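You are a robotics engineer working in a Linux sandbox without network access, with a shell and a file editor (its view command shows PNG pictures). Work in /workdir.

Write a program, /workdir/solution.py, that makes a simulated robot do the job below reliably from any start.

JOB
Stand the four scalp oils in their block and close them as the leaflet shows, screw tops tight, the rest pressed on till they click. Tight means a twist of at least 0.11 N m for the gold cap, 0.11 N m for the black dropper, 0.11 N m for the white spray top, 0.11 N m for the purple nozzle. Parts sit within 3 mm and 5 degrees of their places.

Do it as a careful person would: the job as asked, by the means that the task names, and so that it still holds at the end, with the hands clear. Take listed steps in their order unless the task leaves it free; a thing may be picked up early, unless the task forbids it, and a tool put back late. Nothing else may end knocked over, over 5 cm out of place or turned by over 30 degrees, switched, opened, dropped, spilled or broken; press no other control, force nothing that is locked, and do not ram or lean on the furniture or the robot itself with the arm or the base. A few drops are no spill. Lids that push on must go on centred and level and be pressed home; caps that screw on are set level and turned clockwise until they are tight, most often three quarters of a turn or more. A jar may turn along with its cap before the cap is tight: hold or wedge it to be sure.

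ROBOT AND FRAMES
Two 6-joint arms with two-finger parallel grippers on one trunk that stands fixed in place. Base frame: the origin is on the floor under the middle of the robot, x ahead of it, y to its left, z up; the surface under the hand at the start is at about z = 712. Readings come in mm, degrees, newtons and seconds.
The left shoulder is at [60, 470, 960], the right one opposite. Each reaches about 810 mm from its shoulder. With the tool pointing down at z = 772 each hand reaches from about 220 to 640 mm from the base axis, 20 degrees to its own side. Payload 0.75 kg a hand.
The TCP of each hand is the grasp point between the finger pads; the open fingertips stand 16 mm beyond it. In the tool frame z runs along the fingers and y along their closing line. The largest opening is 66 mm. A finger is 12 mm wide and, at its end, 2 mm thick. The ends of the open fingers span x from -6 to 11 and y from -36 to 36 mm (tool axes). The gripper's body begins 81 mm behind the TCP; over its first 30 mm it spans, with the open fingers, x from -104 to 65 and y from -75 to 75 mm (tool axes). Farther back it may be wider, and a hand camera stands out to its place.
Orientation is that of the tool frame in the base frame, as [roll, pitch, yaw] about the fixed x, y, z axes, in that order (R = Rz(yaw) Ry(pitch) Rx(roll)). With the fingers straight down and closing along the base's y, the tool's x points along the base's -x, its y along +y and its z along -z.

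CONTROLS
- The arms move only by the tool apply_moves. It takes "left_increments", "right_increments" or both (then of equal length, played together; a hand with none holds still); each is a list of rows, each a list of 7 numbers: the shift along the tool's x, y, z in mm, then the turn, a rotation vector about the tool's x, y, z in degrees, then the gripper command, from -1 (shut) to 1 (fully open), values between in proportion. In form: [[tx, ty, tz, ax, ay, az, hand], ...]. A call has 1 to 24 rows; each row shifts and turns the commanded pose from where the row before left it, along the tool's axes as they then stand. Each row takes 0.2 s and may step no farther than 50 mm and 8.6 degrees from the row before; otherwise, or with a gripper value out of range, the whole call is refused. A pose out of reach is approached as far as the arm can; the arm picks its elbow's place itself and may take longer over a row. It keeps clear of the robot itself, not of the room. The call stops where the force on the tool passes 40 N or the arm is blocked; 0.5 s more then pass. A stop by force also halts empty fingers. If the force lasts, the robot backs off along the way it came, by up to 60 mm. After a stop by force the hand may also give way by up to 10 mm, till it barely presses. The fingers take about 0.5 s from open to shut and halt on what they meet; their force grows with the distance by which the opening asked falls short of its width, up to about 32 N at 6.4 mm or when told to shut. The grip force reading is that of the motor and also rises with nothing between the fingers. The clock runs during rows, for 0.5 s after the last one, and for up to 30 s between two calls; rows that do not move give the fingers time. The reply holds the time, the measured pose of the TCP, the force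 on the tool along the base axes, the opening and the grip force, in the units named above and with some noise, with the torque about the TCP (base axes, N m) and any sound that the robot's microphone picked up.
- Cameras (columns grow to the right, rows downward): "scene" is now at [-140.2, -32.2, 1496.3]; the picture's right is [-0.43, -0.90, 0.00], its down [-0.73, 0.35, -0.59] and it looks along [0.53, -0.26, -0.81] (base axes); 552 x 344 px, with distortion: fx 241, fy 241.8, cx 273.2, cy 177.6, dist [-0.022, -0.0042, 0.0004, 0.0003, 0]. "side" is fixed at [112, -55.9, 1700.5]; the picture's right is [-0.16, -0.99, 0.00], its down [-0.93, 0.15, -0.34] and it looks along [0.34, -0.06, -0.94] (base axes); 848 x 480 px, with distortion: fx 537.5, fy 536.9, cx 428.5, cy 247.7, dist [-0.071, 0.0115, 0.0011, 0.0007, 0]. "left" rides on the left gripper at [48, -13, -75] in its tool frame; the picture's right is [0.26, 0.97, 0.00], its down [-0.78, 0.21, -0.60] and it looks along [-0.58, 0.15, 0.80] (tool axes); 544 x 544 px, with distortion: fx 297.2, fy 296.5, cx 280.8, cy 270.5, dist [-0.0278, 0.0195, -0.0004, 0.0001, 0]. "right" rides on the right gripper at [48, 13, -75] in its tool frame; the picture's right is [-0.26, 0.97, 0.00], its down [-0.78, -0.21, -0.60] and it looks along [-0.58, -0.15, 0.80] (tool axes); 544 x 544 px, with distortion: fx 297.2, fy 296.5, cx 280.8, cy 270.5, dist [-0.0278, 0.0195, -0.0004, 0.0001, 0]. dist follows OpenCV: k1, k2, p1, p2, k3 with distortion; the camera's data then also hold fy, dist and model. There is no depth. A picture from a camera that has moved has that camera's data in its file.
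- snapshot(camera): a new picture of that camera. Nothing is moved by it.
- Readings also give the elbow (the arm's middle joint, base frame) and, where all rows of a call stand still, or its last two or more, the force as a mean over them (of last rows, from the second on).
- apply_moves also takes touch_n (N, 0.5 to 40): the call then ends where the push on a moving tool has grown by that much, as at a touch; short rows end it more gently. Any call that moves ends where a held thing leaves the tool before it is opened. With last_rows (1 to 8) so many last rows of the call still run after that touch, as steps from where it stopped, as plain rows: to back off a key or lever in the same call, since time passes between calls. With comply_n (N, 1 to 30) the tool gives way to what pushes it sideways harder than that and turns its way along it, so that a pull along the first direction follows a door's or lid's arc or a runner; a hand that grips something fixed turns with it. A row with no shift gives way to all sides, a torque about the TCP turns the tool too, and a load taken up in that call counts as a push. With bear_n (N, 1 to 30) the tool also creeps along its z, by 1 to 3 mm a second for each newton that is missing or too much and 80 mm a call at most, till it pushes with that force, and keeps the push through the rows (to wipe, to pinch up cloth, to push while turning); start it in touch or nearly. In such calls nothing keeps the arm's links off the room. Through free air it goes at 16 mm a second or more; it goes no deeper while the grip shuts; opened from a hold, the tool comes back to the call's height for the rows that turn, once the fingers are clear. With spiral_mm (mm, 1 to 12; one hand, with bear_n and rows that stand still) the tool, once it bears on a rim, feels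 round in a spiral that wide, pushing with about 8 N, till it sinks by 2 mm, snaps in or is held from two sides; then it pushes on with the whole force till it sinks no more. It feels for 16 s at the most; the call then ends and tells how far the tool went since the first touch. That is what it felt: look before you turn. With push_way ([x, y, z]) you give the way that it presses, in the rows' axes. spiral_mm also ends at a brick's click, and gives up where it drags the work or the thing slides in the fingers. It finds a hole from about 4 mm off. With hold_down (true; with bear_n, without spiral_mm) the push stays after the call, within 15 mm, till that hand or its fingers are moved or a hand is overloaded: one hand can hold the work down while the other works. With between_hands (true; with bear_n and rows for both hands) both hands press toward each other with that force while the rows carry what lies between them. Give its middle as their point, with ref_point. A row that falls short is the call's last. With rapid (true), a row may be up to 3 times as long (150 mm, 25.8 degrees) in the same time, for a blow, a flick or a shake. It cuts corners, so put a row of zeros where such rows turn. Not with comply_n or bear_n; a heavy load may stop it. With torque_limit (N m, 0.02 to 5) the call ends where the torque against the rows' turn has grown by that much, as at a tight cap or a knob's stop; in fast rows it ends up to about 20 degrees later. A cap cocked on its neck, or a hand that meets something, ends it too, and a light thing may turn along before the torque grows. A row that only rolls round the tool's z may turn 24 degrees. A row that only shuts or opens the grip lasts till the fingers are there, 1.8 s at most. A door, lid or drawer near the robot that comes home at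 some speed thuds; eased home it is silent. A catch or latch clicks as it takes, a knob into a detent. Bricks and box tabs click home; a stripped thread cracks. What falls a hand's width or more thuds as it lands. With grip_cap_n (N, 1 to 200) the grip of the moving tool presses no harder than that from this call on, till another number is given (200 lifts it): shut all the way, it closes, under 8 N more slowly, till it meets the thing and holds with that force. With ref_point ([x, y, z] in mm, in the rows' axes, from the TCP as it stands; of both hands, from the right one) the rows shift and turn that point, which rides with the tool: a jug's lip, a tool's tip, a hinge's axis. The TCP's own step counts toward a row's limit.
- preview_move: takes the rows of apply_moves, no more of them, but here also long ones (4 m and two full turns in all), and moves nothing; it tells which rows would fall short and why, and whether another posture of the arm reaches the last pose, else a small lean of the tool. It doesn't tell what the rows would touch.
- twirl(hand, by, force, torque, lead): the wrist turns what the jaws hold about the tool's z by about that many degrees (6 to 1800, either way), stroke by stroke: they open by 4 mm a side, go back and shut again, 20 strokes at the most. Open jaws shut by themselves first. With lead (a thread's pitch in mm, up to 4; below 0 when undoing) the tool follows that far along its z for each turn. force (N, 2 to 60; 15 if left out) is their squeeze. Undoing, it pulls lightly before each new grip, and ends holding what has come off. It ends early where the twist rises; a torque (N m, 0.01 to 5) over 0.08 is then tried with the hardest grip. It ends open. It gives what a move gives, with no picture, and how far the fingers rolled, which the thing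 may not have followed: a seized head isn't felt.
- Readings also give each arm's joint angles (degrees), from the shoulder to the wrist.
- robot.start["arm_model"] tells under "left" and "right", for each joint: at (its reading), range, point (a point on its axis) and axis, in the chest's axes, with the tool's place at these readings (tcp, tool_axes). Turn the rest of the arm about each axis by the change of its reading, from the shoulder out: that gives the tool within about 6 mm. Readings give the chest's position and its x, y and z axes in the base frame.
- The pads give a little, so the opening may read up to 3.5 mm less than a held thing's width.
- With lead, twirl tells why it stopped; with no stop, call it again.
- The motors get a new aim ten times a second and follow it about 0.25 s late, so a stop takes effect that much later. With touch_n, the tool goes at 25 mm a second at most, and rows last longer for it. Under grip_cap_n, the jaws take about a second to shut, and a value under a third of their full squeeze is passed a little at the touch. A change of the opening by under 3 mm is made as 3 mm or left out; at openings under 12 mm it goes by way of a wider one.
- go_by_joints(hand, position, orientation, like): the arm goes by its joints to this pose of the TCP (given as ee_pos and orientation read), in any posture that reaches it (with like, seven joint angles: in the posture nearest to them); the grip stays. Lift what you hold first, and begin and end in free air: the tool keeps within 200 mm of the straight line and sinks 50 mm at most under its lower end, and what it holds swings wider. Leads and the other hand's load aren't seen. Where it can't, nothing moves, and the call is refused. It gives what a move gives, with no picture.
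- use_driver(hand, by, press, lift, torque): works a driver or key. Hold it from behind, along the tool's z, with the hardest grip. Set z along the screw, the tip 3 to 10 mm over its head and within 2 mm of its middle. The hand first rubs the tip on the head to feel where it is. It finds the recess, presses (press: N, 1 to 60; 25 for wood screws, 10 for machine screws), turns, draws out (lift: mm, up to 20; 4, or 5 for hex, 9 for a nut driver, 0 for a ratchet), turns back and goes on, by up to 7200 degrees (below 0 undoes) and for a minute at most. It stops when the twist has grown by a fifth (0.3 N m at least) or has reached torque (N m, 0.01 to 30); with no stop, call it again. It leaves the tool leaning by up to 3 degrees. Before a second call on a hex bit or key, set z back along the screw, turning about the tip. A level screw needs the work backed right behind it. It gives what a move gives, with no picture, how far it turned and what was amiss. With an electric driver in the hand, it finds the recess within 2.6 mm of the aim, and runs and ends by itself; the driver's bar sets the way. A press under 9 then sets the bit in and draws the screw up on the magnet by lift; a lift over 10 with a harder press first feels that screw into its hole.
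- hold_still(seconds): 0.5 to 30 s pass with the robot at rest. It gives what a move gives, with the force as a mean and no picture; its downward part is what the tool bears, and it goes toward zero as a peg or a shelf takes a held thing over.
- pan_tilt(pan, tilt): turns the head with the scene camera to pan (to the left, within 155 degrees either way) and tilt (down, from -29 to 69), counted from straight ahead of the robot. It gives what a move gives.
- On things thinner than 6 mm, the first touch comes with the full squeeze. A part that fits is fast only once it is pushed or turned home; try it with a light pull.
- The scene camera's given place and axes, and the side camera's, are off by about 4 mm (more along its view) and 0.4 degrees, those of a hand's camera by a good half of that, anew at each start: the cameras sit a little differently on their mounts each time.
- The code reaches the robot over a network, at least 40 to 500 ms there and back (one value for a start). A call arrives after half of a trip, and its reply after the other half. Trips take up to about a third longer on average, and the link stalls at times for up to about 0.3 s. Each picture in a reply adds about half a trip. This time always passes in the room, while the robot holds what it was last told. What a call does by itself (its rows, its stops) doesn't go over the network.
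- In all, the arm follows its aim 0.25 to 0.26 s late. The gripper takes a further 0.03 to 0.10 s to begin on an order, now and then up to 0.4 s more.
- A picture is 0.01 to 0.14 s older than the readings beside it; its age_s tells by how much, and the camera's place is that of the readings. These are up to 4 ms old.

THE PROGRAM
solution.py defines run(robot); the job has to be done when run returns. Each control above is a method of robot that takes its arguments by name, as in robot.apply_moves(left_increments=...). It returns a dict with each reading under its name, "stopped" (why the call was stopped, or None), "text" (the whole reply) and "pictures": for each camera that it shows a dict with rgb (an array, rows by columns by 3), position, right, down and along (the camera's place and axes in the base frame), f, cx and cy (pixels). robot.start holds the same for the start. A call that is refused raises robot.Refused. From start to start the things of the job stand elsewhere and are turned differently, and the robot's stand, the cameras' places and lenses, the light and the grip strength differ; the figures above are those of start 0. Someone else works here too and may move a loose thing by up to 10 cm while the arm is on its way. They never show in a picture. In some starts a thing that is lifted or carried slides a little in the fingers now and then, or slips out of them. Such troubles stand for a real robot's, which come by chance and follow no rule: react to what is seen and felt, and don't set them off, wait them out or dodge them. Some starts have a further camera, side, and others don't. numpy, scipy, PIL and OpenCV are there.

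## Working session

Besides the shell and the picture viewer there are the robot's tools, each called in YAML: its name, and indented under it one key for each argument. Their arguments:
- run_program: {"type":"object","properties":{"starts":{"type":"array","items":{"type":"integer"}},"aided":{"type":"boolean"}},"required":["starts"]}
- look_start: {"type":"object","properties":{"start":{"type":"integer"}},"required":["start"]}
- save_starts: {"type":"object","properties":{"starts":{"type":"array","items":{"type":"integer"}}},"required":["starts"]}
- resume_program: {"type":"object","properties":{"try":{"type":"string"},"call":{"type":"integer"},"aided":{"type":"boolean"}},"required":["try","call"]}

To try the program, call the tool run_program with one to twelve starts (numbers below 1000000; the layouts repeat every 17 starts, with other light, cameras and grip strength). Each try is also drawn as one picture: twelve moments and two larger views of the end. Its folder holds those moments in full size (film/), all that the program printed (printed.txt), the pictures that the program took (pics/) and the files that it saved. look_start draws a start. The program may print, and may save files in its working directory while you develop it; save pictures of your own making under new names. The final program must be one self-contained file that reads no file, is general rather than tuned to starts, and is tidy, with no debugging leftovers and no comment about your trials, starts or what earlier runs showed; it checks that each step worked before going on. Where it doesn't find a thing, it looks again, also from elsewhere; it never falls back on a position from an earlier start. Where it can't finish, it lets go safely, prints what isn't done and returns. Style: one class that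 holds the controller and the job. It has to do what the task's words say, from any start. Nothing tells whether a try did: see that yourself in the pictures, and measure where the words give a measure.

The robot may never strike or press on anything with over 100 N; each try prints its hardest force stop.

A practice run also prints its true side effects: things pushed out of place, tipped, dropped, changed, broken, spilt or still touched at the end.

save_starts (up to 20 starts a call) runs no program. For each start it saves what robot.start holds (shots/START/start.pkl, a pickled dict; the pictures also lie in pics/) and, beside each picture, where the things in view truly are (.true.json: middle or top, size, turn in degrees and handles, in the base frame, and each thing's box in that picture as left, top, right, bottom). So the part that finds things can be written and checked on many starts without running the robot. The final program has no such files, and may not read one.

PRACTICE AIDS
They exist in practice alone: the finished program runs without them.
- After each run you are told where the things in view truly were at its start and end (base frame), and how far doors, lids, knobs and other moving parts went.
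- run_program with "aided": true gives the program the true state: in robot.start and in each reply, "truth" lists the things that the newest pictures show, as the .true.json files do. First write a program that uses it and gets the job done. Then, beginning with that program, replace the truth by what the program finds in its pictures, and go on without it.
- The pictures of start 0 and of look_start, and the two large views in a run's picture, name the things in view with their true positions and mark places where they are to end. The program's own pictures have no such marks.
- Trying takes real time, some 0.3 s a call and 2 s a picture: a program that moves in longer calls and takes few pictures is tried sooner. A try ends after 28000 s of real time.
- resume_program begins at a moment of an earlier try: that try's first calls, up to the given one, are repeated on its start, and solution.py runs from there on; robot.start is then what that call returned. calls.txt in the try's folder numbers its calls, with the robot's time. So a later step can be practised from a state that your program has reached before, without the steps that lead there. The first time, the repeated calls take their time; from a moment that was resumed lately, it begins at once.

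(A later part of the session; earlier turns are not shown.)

run_program:
  starts: [182,183,184,185,186,187,188,189]

```text
start 182: the program ran to its end; ended at 1614 s after 953 calls; force stops 0; side effects: none; picture: runs/054_start182/film.png
truly, at the start (base frame, mm): brown square bottle middle [554.0, 313.0, 752.0], turned -77.0 degrees; blue square bottle middle [322.0, 462.0, 752.0], turned -21.0 degrees; green square bottle middle [535.0, 80.0, 760.0], turned 175.0 degrees; pink square bottle middle [467.0, 453.0, 762.0], turned -84.0 degrees; roller ball plug middle [539.0, -46.0, 795.0], turned 2.0 degrees; gold cap middle [292.0, 90.0, 724.0], turned -101.0 degrees; black dropper middle [541.0, -101.0, 787.0], turned 2.0 degrees; white spray top middle [542.0, -156.0, 776.0], turned 2.0 degrees; clear spray cover middle [246.0, -99.0, 724.0], turned -130.0 degrees; purple nozzle middle [352.0, 53.0, 723.0], turned -123.0 degrees; red tip cap middle [236.0, 74.0, 719.0], turned -134.0 degrees; marble bottle block middle [446.0, 140.0, 729.0], turned -90.0 degrees; brass leg middle [296.0, -350.0, 765.0], turned 0.0 degrees; dropper stand middle [541.0, -101.0, 752.0], turned -88.0 degrees; brass leg middle [296.0, -400.0, 765.0], turned 0.0 degrees; brass leg middle [296.0, -450.0, 765.0], turned 0.0 degrees
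truly, at the end (base frame, mm): brown square bottle middle [446.0, 236.0, 760.0], turned -90.0 degrees; blue square bottle middle [446.0, 174.0, 760.0], turned -2.0 degrees; green square bottle middle [446.0, 110.0, 768.0], turned 178.0 degrees; pink square bottle middle [446.0, 44.0, 770.0], turned -91.0 degrees; roller ball plug middle [446.0, 236.0, 803.0], turned 105.0 degrees; gold cap middle [446.0, 236.0, 803.0], turned -77.0 degrees; black dropper middle [446.0, 174.0, 782.0], turned -117.0 degrees; white spray top middle [446.0, 110.0, 787.0], turned 163.0 degrees; clear spray cover middle [446.0, 110.0, 832.0], turned -107.0 degrees; purple nozzle middle [446.0, 44.0, 831.0], turned -106.0 degrees; red tip cap middle [446.0, 44.0, 850.0], turned 79.0 degrees; brass leg middle [296.0, -500.0, 765.0], turned 0.0 degrees; brass leg middle [296.0, -450.0, 765.0], turned 0.0 degrees; brass leg middle [296.0, -400.0, 765.0], turned 0.0 degrees; brass leg middle [296.0, -350.0, 765.0], turned 0.0 degrees; leg block middle [296.0, -425.0, 722.0], turned -90.0 degrees
549 s: the green bottle left the fingers
All four oils stand closed in their block.

start 183: the program ran to its end; ended at 1648 s after 919 calls; force stops 0; side effects: none; picture: runs/054_start183/film.png
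truly, at the start (base frame, mm): brown square bottle middle [535.0, 103.0, 752.0], turned -131.0 degrees; blue square bottle middle [301.0, 85.0, 752.0], turned -147.0 degrees; green square bottle middle [461.0, 175.0, 760.0], turned -141.0 degrees; pink square bottle middle [420.0, 277.0, 762.0], turned 115.0 degrees; roller ball plug middle [500.0, -212.0, 795.0], turned 7.0 degrees; gold cap middle [297.0, -183.0, 724.0], turned 161.0 degrees; black dropper middle [507.0, -266.0, 787.0], turned 7.0 degrees; white spray top middle [514.0, -321.0, 776.0], turned 7.0 degrees; clear spray cover middle [360.0, 88.0, 724.0], turned -36.0 degrees; purple nozzle middle [413.0, -270.0, 723.0], turned 164.0 degrees; red tip cap middle [272.0, -44.0, 719.0], turned 25.0 degrees; dropper stand middle [507.0, -266.0, 752.0], turned -83.0 degrees; marble bottle block middle [446.0, -10.0, 729.0], turned -90.0 degrees; brass leg middle [296.0, -500.0, 765.0], turned 0.0 degrees; leaflet middle [712.0, -85.0, 845.0], turned -83.0 degrees; brass leg middle [296.0, -550.0, 765.0], turned 0.0 degrees
truly, at the end (base frame, mm): brown square bottle middle [446.0, 86.0, 760.0], turned 180.0 degrees; blue square bottle middle [446.0, 25.0, 760.0], turned -90.0 degrees; green square bottle middle [446.0, -40.0, 768.0], turned -92.0 degrees; pink square bottle middle [446.0, -106.0, 770.0], turned 178.0 degrees; roller ball plug middle [446.0, 86.0, 803.0], turned 115.0 degrees; gold cap middle [446.0, 86.0, 803.0], turned -70.0 degrees; black dropper middle [446.0, 25.0, 782.0], turned 145.0 degrees; white spray top middle [446.0, -40.0, 787.0], turned 133.0 degrees; clear spray cover middle [446.0, -40.0, 832.0], turned -51.0 degrees; purple nozzle middle [446.0, -106.0, 831.0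], turned -47.0 degrees; red tip cap middle [446.0, -106.0, 850.0], turned 70.0 degrees; brass leg middle [296.0, -500.0, 765.0], turned 0.0 degrees; brass leg middle [296.0, -550.0, 765.0], turned 0.0 degrees; brass leg middle [296.0, -600.0, 765.0], turned 0.0 degrees; brass leg middle [296.0, -650.0, 765.0], turned 0.0 degrees; leg block middle [296.0, -575.0, 722.0], turned -90.0 degrees
All four oils stand closed in their block.

start 184: the program ran to its end; ended at 1252 s after 881 calls; force stops 0; side effects: none; picture: runs/054_start184/film.png
truly, at the start (base frame, mm): brown square bottle middle [351.0, 214.0, 752.0], turned 101.0 degrees; blue square bottle middle [600.0, 207.0, 752.0], turned -97.0 degrees; green square bottle middle [337.0, 286.0, 760.0], turned -103.0 degrees; pink square bottle middle [374.0, 396.0, 762.0], turned -134.0 degrees; roller ball plug middle [439.0, -114.0, 795.0], turned -17.0 degrees; gold cap middle [319.0, -141.0, 724.0], turned 163.0 degrees; black dropper middle [423.0, -166.0, 787.0], turned -17.0 degrees; white spray top middle [407.0, -219.0, 776.0], turned -17.0 degrees; clear spray cover middle [545.0, 123.0, 724.0], turned 104.0 degrees; purple nozzle middle [338.0, 147.0, 723.0], turned 92.0 degrees; red tip cap middle [362.0, 58.0, 719.0], turned -28.0 degrees; dropper stand middle [423.0, -166.0, 752.0], turned -107.0 degrees; brass leg middle [296.0, -350.0, 765.0], turned 0.0 degrees; marble bottle block middle [446.0, 140.0, 729.0], turned -90.0 degrees; brass leg middle [296.0, -400.0, 765.0], turned 0.0 degrees; brass leg middle [296.0, -450.0, 765.0], turned 0.0 degrees
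truly, at the end (base frame, mm): brown square bottle middle [446.0, 236.0, 760.0], turned 87.0 degrees; blue square bottle middle [446.0, 174.0, 760.0], turned -92.0 degrees; green square bottle middle [446.0, 110.0, 768.0], turned -92.0 degrees; pink square bottle middle [446.0, 44.0, 770.0], turned -91.0 degrees; roller ball plug middle [446.0, 236.0, 803.0], turned -59.0 degrees; gold cap middle [446.0, 236.0, 803.0], turned -21.0 degrees; black dropper middle [446.0, 174.0, 782.0], turned -128.0 degrees; white spray top middle [446.0, 110.0, 787.0], turned -137.0 degrees; clear spray cover middle [446.0, 110.0, 832.0], turned 111.0 degrees; purple nozzle middle [446.0, 44.0, 831.0], turned -74.0 degrees; red tip cap middle [446.0, 44.0, 850.0], turned 102.0 degrees; brass leg middle [296.0, -500.0, 765.0], turned 0.0 degrees; brass leg middle [296.0, -450.0, 765.0], turned 0.0 degrees; brass leg middle [296.0, -400.0, 765.0], turned 0.0 degrees; brass leg middle [296.0, -350.0, 765.0], turned 0.0 degrees; leg block middle [296.0, -425.0, 722.0], turned -90.0 degrees
All four oils stand closed in their block.

start 185: the program ran to its end; ended at 1671 s after 982 calls; force stops 0; side effects: none; picture: runs/054_start185/film.png
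truly, at the start (base frame, mm): brown square bottle middle [568.0, 176.0, 752.0], turned -40.0 degrees; blue square bottle middle [412.0, 53.0, 752.0], turned -168.0 degrees; green square bottle middle [315.0, 16.0, 760.0], turned 178.0 degrees; pink square bottle middle [366.0, 119.0, 762.0], turned -53.0 degrees; roller ball plug middle [508.0, -261.0, 795.0], turned -4.0 degrees; gold cap middle [656.0, -322.0, 724.0], turned -91.0 degrees; black dropper middle [504.0, -316.0, 787.0], turned -4.0 degrees; white spray top middle [500.0, -370.0, 776.0], turned -4.0 degrees; clear spray cover middle [625.0, -162.0, 724.0], turned 52.0 degrees; purple nozzle middle [292.0, -119.0, 723.0], turned -163.0 degrees; red tip cap middle [646.0, -388.0, 719.0], turned 67.0 degrees; dropper stand middle [504.0, -316.0, 752.0], turned -94.0 degrees; brass leg middle [346.0, -550.0, 765.0], turned 0.0 degrees; brass leg middle [346.0, -600.0, 765.0], turned 0.0 degrees; brass leg middle [346.0, -650.0, 765.0], turned 0.0 degrees; leg block middle [346.0, -625.0, 722.0], turned -90.0 degrees
truly, at the end (base frame, mm): brown square bottle middle [496.0, 36.0, 760.0], turned -93.0 degrees; blue square bottle middle [496.0, -26.0, 760.0], turned 178.0 degrees; green square bottle middle [496.0, -90.0, 768.0], turned 178.0 degrees; pink square bottle middle [496.0, -156.0, 770.0], turned -92.0 degrees; roller ball plug middle [496.0, 36.0, 803.0], turned 51.0 degrees; gold cap middle [496.0, 36.0, 803.0], turned -72.0 degrees; black dropper middle [496.0, -26.0, 782.0], turned -17.0 degrees; white spray top middle [496.0, -90.0, 787.0], turned 168.0 degrees; clear spray cover middle [496.0, -90.0, 832.0], turned 69.0 degrees; purple nozzle middle [496.0, -156.0, 831.0], turned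 -31.0 degrees; red tip cap middle [496.0, -156.0, 850.0], turned 58.0 degrees; brass leg middle [346.0, -550.0, 765.0], turned 0.0 degrees; brass leg middle [346.0, -600.0, 765.0], turned 0.0 degrees; brass leg middle [346.0, -650.0, 765.0], turned 0.0 degrees; leg block middle [346.0, -625.0, 722.0], turned -90.0 degrees; brass leg middle [346.0, -700.0, 765.0], turned 0.0 degrees
All four oils stand closed in their block.

start 186: the program ran to its end; ended at 1257 s after 866 calls; force stops 0; side effects: none; picture: runs/054_start186/film.png
truly, at the start (base frame, mm): brown square bottle middle [506.0, 159.0, 752.0], turned -62.0 degrees; blue square bottle middle [521.0, 261.0, 752.0], turned -105.0 degrees; green square bottle middle [595.0, 65.0, 760.0], turned 117.0 degrees; pink square bottle middle [399.0, 86.0, 762.0], turned 144.0 degrees; roller ball plug middle [482.0, -230.0, 795.0], turned 10.0 degrees; gold cap middle [398.0, 4.0, 724.0], turned -78.0 degrees; black dropper middle [491.0, -285.0, 787.0], turned 10.0 degrees; white spray top middle [501.0, -339.0, 776.0], turned 10.0 degrees; clear spray cover middle [357.0, -167.0, 724.0], turned 123.0 degrees; purple nozzle middle [342.0, -64.0, 723.0], turned -30.0 degrees; red tip cap middle [620.0, -310.0, 719.0], turned 24.0 degrees; marble bottle block middle [496.0, -10.0, 729.0], turned -90.0 degrees; dropper stand middle [491.0, -285.0, 752.0], turned -80.0 degrees; brass leg middle [346.0, -500.0, 765.0], turned 0.0 degrees; brass leg middle [346.0, -550.0, 765.0], turned 0.0 degrees
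truly, at the end (base frame, mm): brown square bottle middle [496.0, 86.0, 760.0], turned -93.0 degrees; blue square bottle middle [496.0, 24.0, 760.0], turned -90.0 degrees; green square bottle middle [496.0, -40.0, 768.0], turned 89.0 degrees; pink square bottle middle [496.0, -106.0, 770.0], turned 179.0 degrees; roller ball plug middle [496.0, 86.0, 803.0], turned 65.0 degrees; gold cap middle [496.0, 86.0, 803.0], turned 160.0 degrees; black dropper middle [496.0, 24.0, 782.0], turned 146.0 degrees; white spray top middle [496.0, -40.0, 787.0], turned 108.0 degrees; clear spray cover middle [496.0, -40.0, 832.0], turned 25.0 degrees; purple nozzle middle [496.0, -106.0, 831.0], turned -21.0 degrees; red tip cap middle [496.0, -106.0, 850.0], turned 47.0 degrees; brass leg middle [346.0, -500.0, 765.0], turned 0.0 degrees; brass leg middle [346.0, -550.0, 765.0], turned 0.0 degrees; brass leg middle [346.0, -600.0, 765.0], turned 0.0 degrees; brass leg middle [346.0, -650.0, 765.0], turned 0.0 degrees; leg block middle [346.0, -575.0, 722.0], turned -90.0 degrees
All four oils stand closed in their block.

start 187: the program ran to its end; ended at 1802 s after 1129 calls; force stops 1, the hardest at 40 N; side effects: none; picture: runs/054_start187/film.png
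truly, at the start (base frame, mm): brown square bottle middle [453.0, -65.0, 752.0], turned 140.0 degrees; blue square bottle middle [659.0, 83.0, 752.0], turned -73.0 degrees; green square bottle middle [455.0, 94.0, 760.0], turned 139.0 degrees; pink square bottle middle [654.0, -18.0, 762.0], turned -118.0 degrees; roller ball plug middle [556.0, -213.0, 795.0], turned 1.0 degrees; gold cap middle [357.0, -182.0, 724.0], turned -89.0 degrees; black dropper middle [557.0, -268.0, 787.0], turned 1.0 degrees; white spray top middle [558.0, -323.0, 776.0], turned 1.0 degrees; clear spray cover middle [388.0, 4.0, 724.0], turned -151.0 degrees; purple nozzle middle [617.0, -442.0, 723.0], turned 8.0 degrees; red tip cap middle [459.0, -173.0, 719.0], turned 151.0 degrees; dropper stand middle [557.0, -268.0, 752.0], turned -89.0 degrees; marble bottle block middle [546.0, -10.0, 729.0], turned -90.0 degrees; brass leg middle [396.0, -500.0, 765.0], turned 0.0 degrees; brass leg middle [396.0, -550.0, 765.0], turned 0.0 degrees
truly, at the end (base frame, mm): brown square bottle middle [546.0, 86.0, 760.0], turned 87.0 degrees; blue square bottle middle [546.0, 24.0, 760.0], turned -92.0 degrees; green square bottle middle [546.0, -40.0, 768.0], turned 90.0 degrees; pink square bottle middle [546.0, -106.0, 770.0], turned -91.0 degrees; roller ball plug middle [546.0, 86.0, 803.0], turned -28.0 degrees; gold cap middle [546.0, 86.0, 803.0], turned -165.0 degrees; black dropper middle [546.0, 24.0, 782.0], turned -77.0 degrees; white spray top middle [546.0, -40.0, 787.0], turned 130.0 degrees; clear spray cover middle [546.0, -40.0, 832.0], turned -135.0 degrees; purple nozzle middle [546.0, -106.0, 831.0], turned -45.0 degrees; red tip cap middle [546.0, -106.0, 850.0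], turned 150.0 degrees; brass leg middle [396.0, -500.0, 765.0], turned 0.0 degrees; brass leg middle [396.0, -550.0, 765.0], turned 0.0 degrees; brass leg middle [396.0, -600.0, 765.0], turned 0.0 degrees; brass leg middle [396.0, -650.0, 765.0], turned 0.0 degrees; leg block middle [396.0, -575.0, 722.0], turned -90.0 degrees
647 s: no free way for the arm
All four oils stand closed in their block.

start 188: the program ran to its end; ended at 1462 s after 934 calls; force stops 0; side effects: none; picture: runs/054_start188/film.png
truly, at the start (base frame, mm): brown square bottle middle [572.0, 323.0, 752.0], turned -37.0 degrees; blue square bottle middle [330.0, 140.0, 752.0], turned -135.0 degrees; green square bottle middle [414.0, 160.0, 760.0], turned -90.0 degrees; pink square bottle middle [590.0, 66.0, 762.0], turned 123.0 degrees; roller ball plug middle [549.0, -108.0, 795.0], turned -5.0 degrees; gold cap middle [511.0, 268.0, 724.0], turned -167.0 degrees; black dropper middle [544.0, -163.0, 787.0], turned -5.0 degrees; white spray top middle [539.0, -218.0, 776.0], turned -5.0 degrees; clear spray cover middle [342.0, -193.0, 724.0], turned 50.0 degrees; purple nozzle middle [405.0, 42.0, 723.0], turned -129.0 degrees; red tip cap middle [322.0, -2.0, 719.0], turned 30.0 degrees; marble bottle block middle [496.0, 90.0, 729.0], turned -90.0 degrees; dropper stand middle [544.0, -163.0, 752.0], turned -95.0 degrees; brass leg middle [346.0, -400.0, 765.0], turned 0.0 degrees; brass leg middle [346.0, -450.0, 765.0], turned 0.0 degrees; brass leg middle [346.0, -500.0, 765.0], turned 0.0 degrees
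truly, at the end (base frame, mm): brown square bottle middle [496.0, 186.0, 760.0], turned -90.0 degrees; blue square bottle middle [496.0, 124.0, 760.0], turned 178.0 degrees; green square bottle middle [496.0, 60.0, 768.0], turned -2.0 degrees; pink square bottle middle [496.0, -6.0, 770.0], turned 89.0 degrees; roller ball plug middle [496.0, 186.0, 803.0], turned 77.0 degrees; gold cap middle [496.0, 186.0, 803.0], turned -44.0 degrees; black dropper middle [496.0, 124.0, 782.0], turned -138.0 degrees; white spray top middle [496.0, 60.0, 787.0], turned 138.0 degrees; clear spray cover middle [496.0, 60.0, 832.0], turned 151.0 degrees; purple nozzle middle [496.0, -6.0, 831.0], turned -119.0 degrees; red tip cap middle [496.0, -6.0, 850.0], turned 80.0 degrees; brass leg middle [346.0, -500.0, 765.0], turned 0.0 degrees; brass leg middle [346.0, -450.0, 765.0], turned 0.0 degrees; brass leg middle [346.0, -550.0, 765.0], turned 0.0 degrees; brass leg middle [346.0, -400.0, 765.0], turned 0.0 degrees; leg block middle [346.0, -475.0, 722.0], turned -90.0 degrees
All four oils stand closed in their block.

start 189: the program ran to its end; ended at 1484 s after 867 calls; force stops 0; side effects: none; picture: runs/054_start189/film.png
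truly, at the start (base frame, mm): brown square bottle middle [293.0, 278.0, 752.0], turned -164.0 degrees; blue square bottle middle [466.0, 391.0, 752.0], turned 19.0 degrees; green square bottle middle [328.0, 177.0, 760.0], turned -72.0 degrees; pink square bottle middle [302.0, 425.0, 762.0], turned -97.0 degrees; roller ball plug middle [468.0, -46.0, 795.0], turned -5.0 degrees; gold cap middle [352.0, -111.0, 724.0], turned -134.0 degrees; black dropper middle [464.0, -101.0, 787.0], turned -5.0 degrees; white spray top middle [460.0, -156.0, 776.0], turned -5.0 degrees; clear spray cover middle [534.0, 161.0, 724.0], turned 120.0 degrees; purple nozzle middle [354.0, -240.0, 723.0], turned -60.0 degrees; red tip cap middle [536.0, -198.0, 719.0], turned 172.0 degrees; dropper stand middle [464.0, -101.0, 752.0], turned -95.0 degrees; marble bottle block middle [446.0, 140.0, 729.0], turned -90.0 degrees; brass leg middle [296.0, -350.0, 765.0], turned 0.0 degrees; brass leg middle [296.0, -400.0, 765.0], turned 0.0 degrees; leaflet middle [727.0, 128.0, 845.0], turned -84.0 degrees
truly, at the end (base frame, mm): brown square bottle middle [446.0, 236.0, 760.0], turned 180.0 degrees; blue square bottle middle [446.0, 174.0, 760.0], turned -2.0 degrees; green square bottle middle [446.0, 110.0, 768.0], turned -2.0 degrees; pink square bottle middle [446.0, 44.0, 770.0], turned 180.0 degrees; roller ball plug middle [446.0, 236.0, 803.0], turned 63.0 degrees; gold cap middle [446.0, 236.0, 803.0], turned 133.0 degrees; black dropper middle [446.0, 174.0, 782.0], turned -117.0 degrees; white spray top middle [446.0, 110.0, 787.0], turned -87.0 degrees; clear spray cover middle [446.0, 110.0, 832.0], turned 105.0 degrees; purple nozzle middle [446.0, 44.0, 831.0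], turned -65.0 degrees; red tip cap middle [446.0, 44.0, 850.0], turned 163.0 degrees; brass leg middle [296.0, -500.0, 765.0], turned 0.0 degrees; brass leg middle [296.0, -450.0, 765.0], turned 0.0 degrees; brass leg middle [296.0, -400.0, 765.0], turned 0.0 degrees; brass leg middle [296.0, -350.0, 765.0], turned 0.0 degrees; leg block middle [296.0, -425.0, 722.0], turned -90.0 degrees
All four oils stand closed in their block.
```

```bash
cd /workdir; ls runs/054_start187 runs/054_start187/film; ls runs/054_start187/pics | wc -l; ls runs/054_start187/pics | head -5; grep -n -i -E "stop|force" runs/054_start187/calls.txt | head -20; awk '$2>600 && $2<720' runs/054_start187/calls.txt | tr '\n' ';'; cat tmp/near.py
```

```text
runs/054_start187:
calls.txt
film
film.png
pics
printed.txt
solution.py

runs/054_start187/film:
00_0s.png
01_58s.png
02_108s.png
03_175s.png
04_294s.png
05_459s.png
06_630s.png
07_863s.png
08_1068s.png
09_1315s.png
10_1540s.png
11_1802s.png
456
000_left.json
000_left.png
000_right.json
000_right.png
000_scene.json
327 600.4 s apply_moves;328 601.8 s apply_moves;329 602.0 s snapshot;330 603.2 s apply_moves;331 604.1 s apply_moves;332 605.1 s apply_moves;333 606.2 s apply_moves;334 607.1 s apply_moves;335 608.0 s apply_moves;336 609.1 s apply_moves;337 610.0 s apply_moves;338 611.0 s apply_moves;339 612.1 s apply_moves;340 613.2 s apply_moves;341 614.3 s apply_moves;342 615.3 s apply_moves;343 615.5 s snapshot;344 616.6 s apply_moves;345 618.6 s apply_moves;346 619.8 s apply_moves;347 621.5 s apply_moves;348 624.5 s apply_moves;349 624.7 s snapshot;350 629.8 s apply_moves;351 630.0 s snapshot;352 636.2 s apply_moves;353 638.1 s apply_moves;354 638.3 s snapshot;355 640.2 s apply_moves;356 640.4 s snapshot;357 642.2 s apply_moves;358 642.4 s snapshot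;359 643.6 s apply_moves;360 645.4 s apply_moves;361 647.3 s apply_moves;362 649.3 s apply_moves;363 649.5 s snapshot;364 653.4 s apply_moves;365 653.6 s snapshot;366 655.6 s apply_moves;367 656.5 s apply_moves;368 657.4 s apply_moves;369 658.4 s apply_moves;370 659.3 s apply_moves;371 660.2 s apply_moves;372 661.2 s apply_moves;373 662.5 s apply_moves;374 663.9 s apply_moves;375 665.6 s apply_moves;376 670.5 s apply_moves;377 670.8 s snapshot;378 672.5 s apply_moves;379 672.8 s snapshot;380 674.6 s apply_moves;381 674.8 s snapshot;382 676.0 s apply_moves;383 676.9 s apply_moves;384 677.8 s apply_moves;385 678.7 s apply_moves;386 679.6 s apply_moves;387 680.9 s apply_moves;388 682.8 s apply_moves;389 686.2 s apply_moves;390 686.4 s snapshot;391 688.2 s apply_moves;392 688.4 s snapshot;393 690.3 s apply_moves;394 690.6 s snapshot;395 691.1 s snapshot;396 692.5 s apply_moves;397 693.9 s apply_moves;398 694.1 s snapshot;399 695.3 s apply_moves;400 696.2 s apply_moves;401 697.4 s apply_moves;402 698.4 s apply_moves;403 699.4 s apply_moves;404 700.3 s apply_moves;405 701.4 s apply_moves;406 702.3 s apply_moves;407 703.2 s apply_moves;408 704.4 s apply_moves;409 705.5 s apply_moves;410 706.6 s apply_moves;411 707.6 s apply_moves;412 707.8 s snapshot;413 709.0 s apply_moves;414 710.4 s apply_moves;415 711.7 s apply_moves;416 713.4 s apply_moves;417 716.4 s apply_moves;418 716.7 s snapshot;import sys,glob,json,cv2,numpy as np,re
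run,t0,t1=sys.argv[1],float(sys.argv[2]),float(sys.argv[3])
snaps=[(int(l.split()[0]),float(l.split()[1])) for l in open(f'/workdir/runs/{run}/calls.txt') if 'snapshot' in l]
fs=sorted([f for f in glob.glob(f'/workdir/runs/{run}/pics/*.png') if not f.split('/')[-1].startswith('000')],key=lambda f:int(f.split('/')[-1].split('_')[0]))
print(len(snaps),len(fs)); ims=[]
for (n,t),f in zip(snaps,fs):
    if t0<=t<=t1:
        im=cv2.imread(f); cv2.putText(im,f'{n} {t:.0f}s',(5,24),0,.8,(0,255,255),2); ims.append(cv2.resize(im,(400,400),interpolation=cv2.INTER_AREA))
ims=ims[:12]
while len(ims)%4: ims.append(ims[0]*0)
cv2.imwrite('/workdir/tmp/'+(sys.argv[4] if len(sys.argv)>4 else 'a')+'.png',np.vstack([np.hstack(ims[i:i+4]) for i in range(0,len(ims),4)]))
```

```bash
cd /workdir; grep -n go_by runs/054_start187/calls.txt; python3 tmp/near.py 054_start187 622 692
```

```text
1:1 0.9 s go_by_joints
3:3 4.8 s go_by_joints
478:478 794.8 s go_by_joints
597:597 1000.4 s go_by_joints
603:603 1007.4 s go_by_joints
752:752 1229.1 s go_by_joints
757:757 1235.8 s go_by_joints
873:873 1410.7 s go_by_joints
880:880 1420.6 s go_by_joints
1043:1043 1679.8 s go_by_joints
1048:1048 1688.9 s go_by_joints
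224 224
```

View /workdir/tmp/a.png

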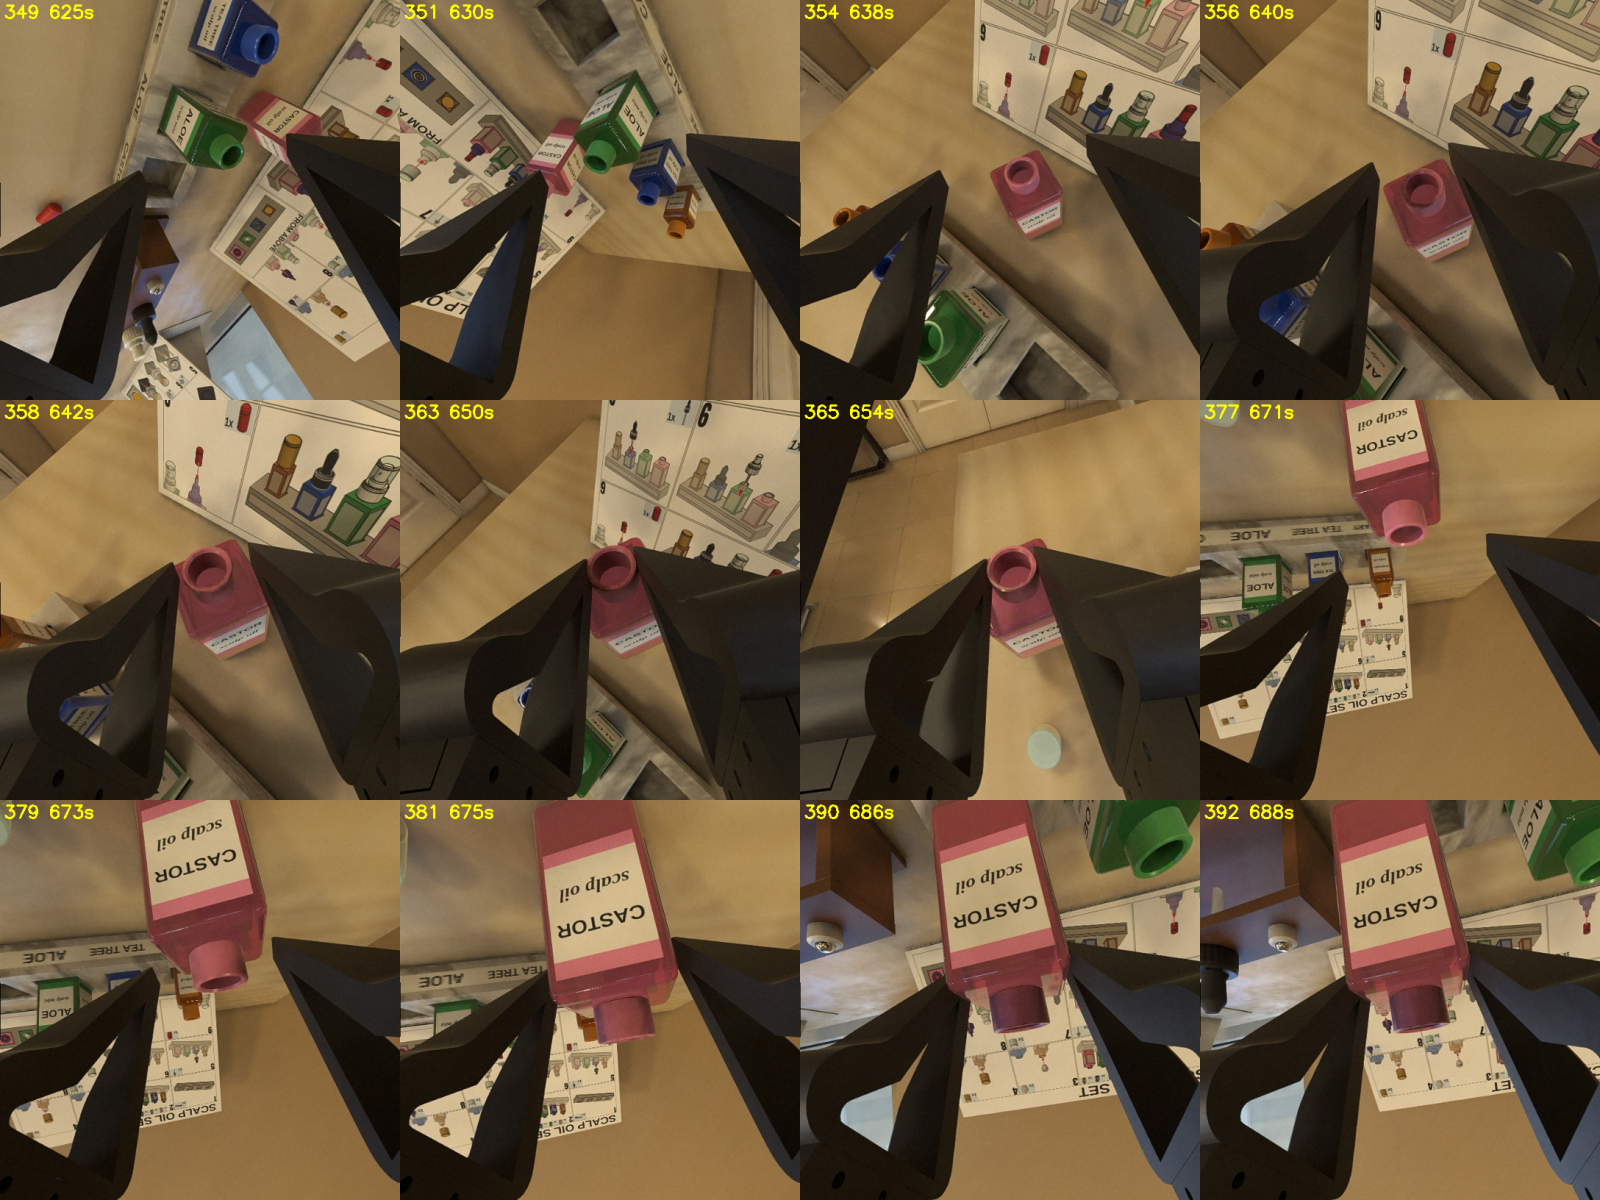

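```bash
cd /workdir; awk '$1>=462 && $1<=486' runs/054_start187/calls.txt | tr '\n' ';'; python3 tmp/near.py 054_start187 772 812; grep -n "forces\|seat(" src/d_parts.py | cut -c1-170
```

```text
462 777.4 s apply_moves;463 778.4 s apply_moves;464 779.3 s apply_moves;465 780.3 s apply_moves;466 781.2 s apply_moves;467 782.2 s apply_moves;468 783.3 s apply_moves;469 784.3 s apply_moves;470 785.2 s apply_moves;471 786.1 s apply_moves;472 786.4 s snapshot;473 788.2 s apply_moves;474 789.6 s apply_moves;475 790.9 s apply_moves;476 792.3 s apply_moves;477 793.8 s apply_moves;478 794.8 s go_by_joints;479 795.7 s apply_moves;480 797.0 s apply_moves;481 798.4 s apply_moves;482 800.1 s apply_moves;483 805.1 s apply_moves;484 805.3 s snapshot;485 807.6 s apply_moves;486 808.7 s apply_moves;224 224
32:def seat(on, rest, home, gates, forces=(), aside=0.0, hover=18):
35:    Gates are the heights above its rest at which it may catch on an edge; forces are those to try for a click.
37:    return Record(on=on, rest=rest, home=home, gates=gates, forces=forces, aside=aside, rise=gates[0] + hover,
38:                  screws=on is not None and not forces)
79:                     seat(None, -26, -26, (26,), aside=POCKETS[colour][0], hover=30), period=90, contrast=0.65,
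95:                          seat('brown', 81.4, 80, (6.6,), (20, 27, 32, 37, 42)), racks=True, contrast=0.7, tries=5),
98:                          seat('plug', -9, -13, (18, 9)), plain=True),
103:                             seat('blue', 71, 67, (63, 9)), rests=('lying',), racks=True, contrast=0.6),
108:                           seat('green', 87.5, 83.5, (76.5, 8.5)), rests=('lying',), racks=True, contrast=0.7),
111:                           seat('spray', 17.3, 16, (18.7,), (10, 14, 18, 23)), squeeze=4.0, contrast=0.7,
116:                            [hold(30, 2.5, (7, 4.5))], (19.4, 110), seat('pink', 91, 87, (9,))),
119:                         seat('nozzle', 33.3, 32, (14.7,), (8, 12, 16, 21, 27)), plain=True),
```

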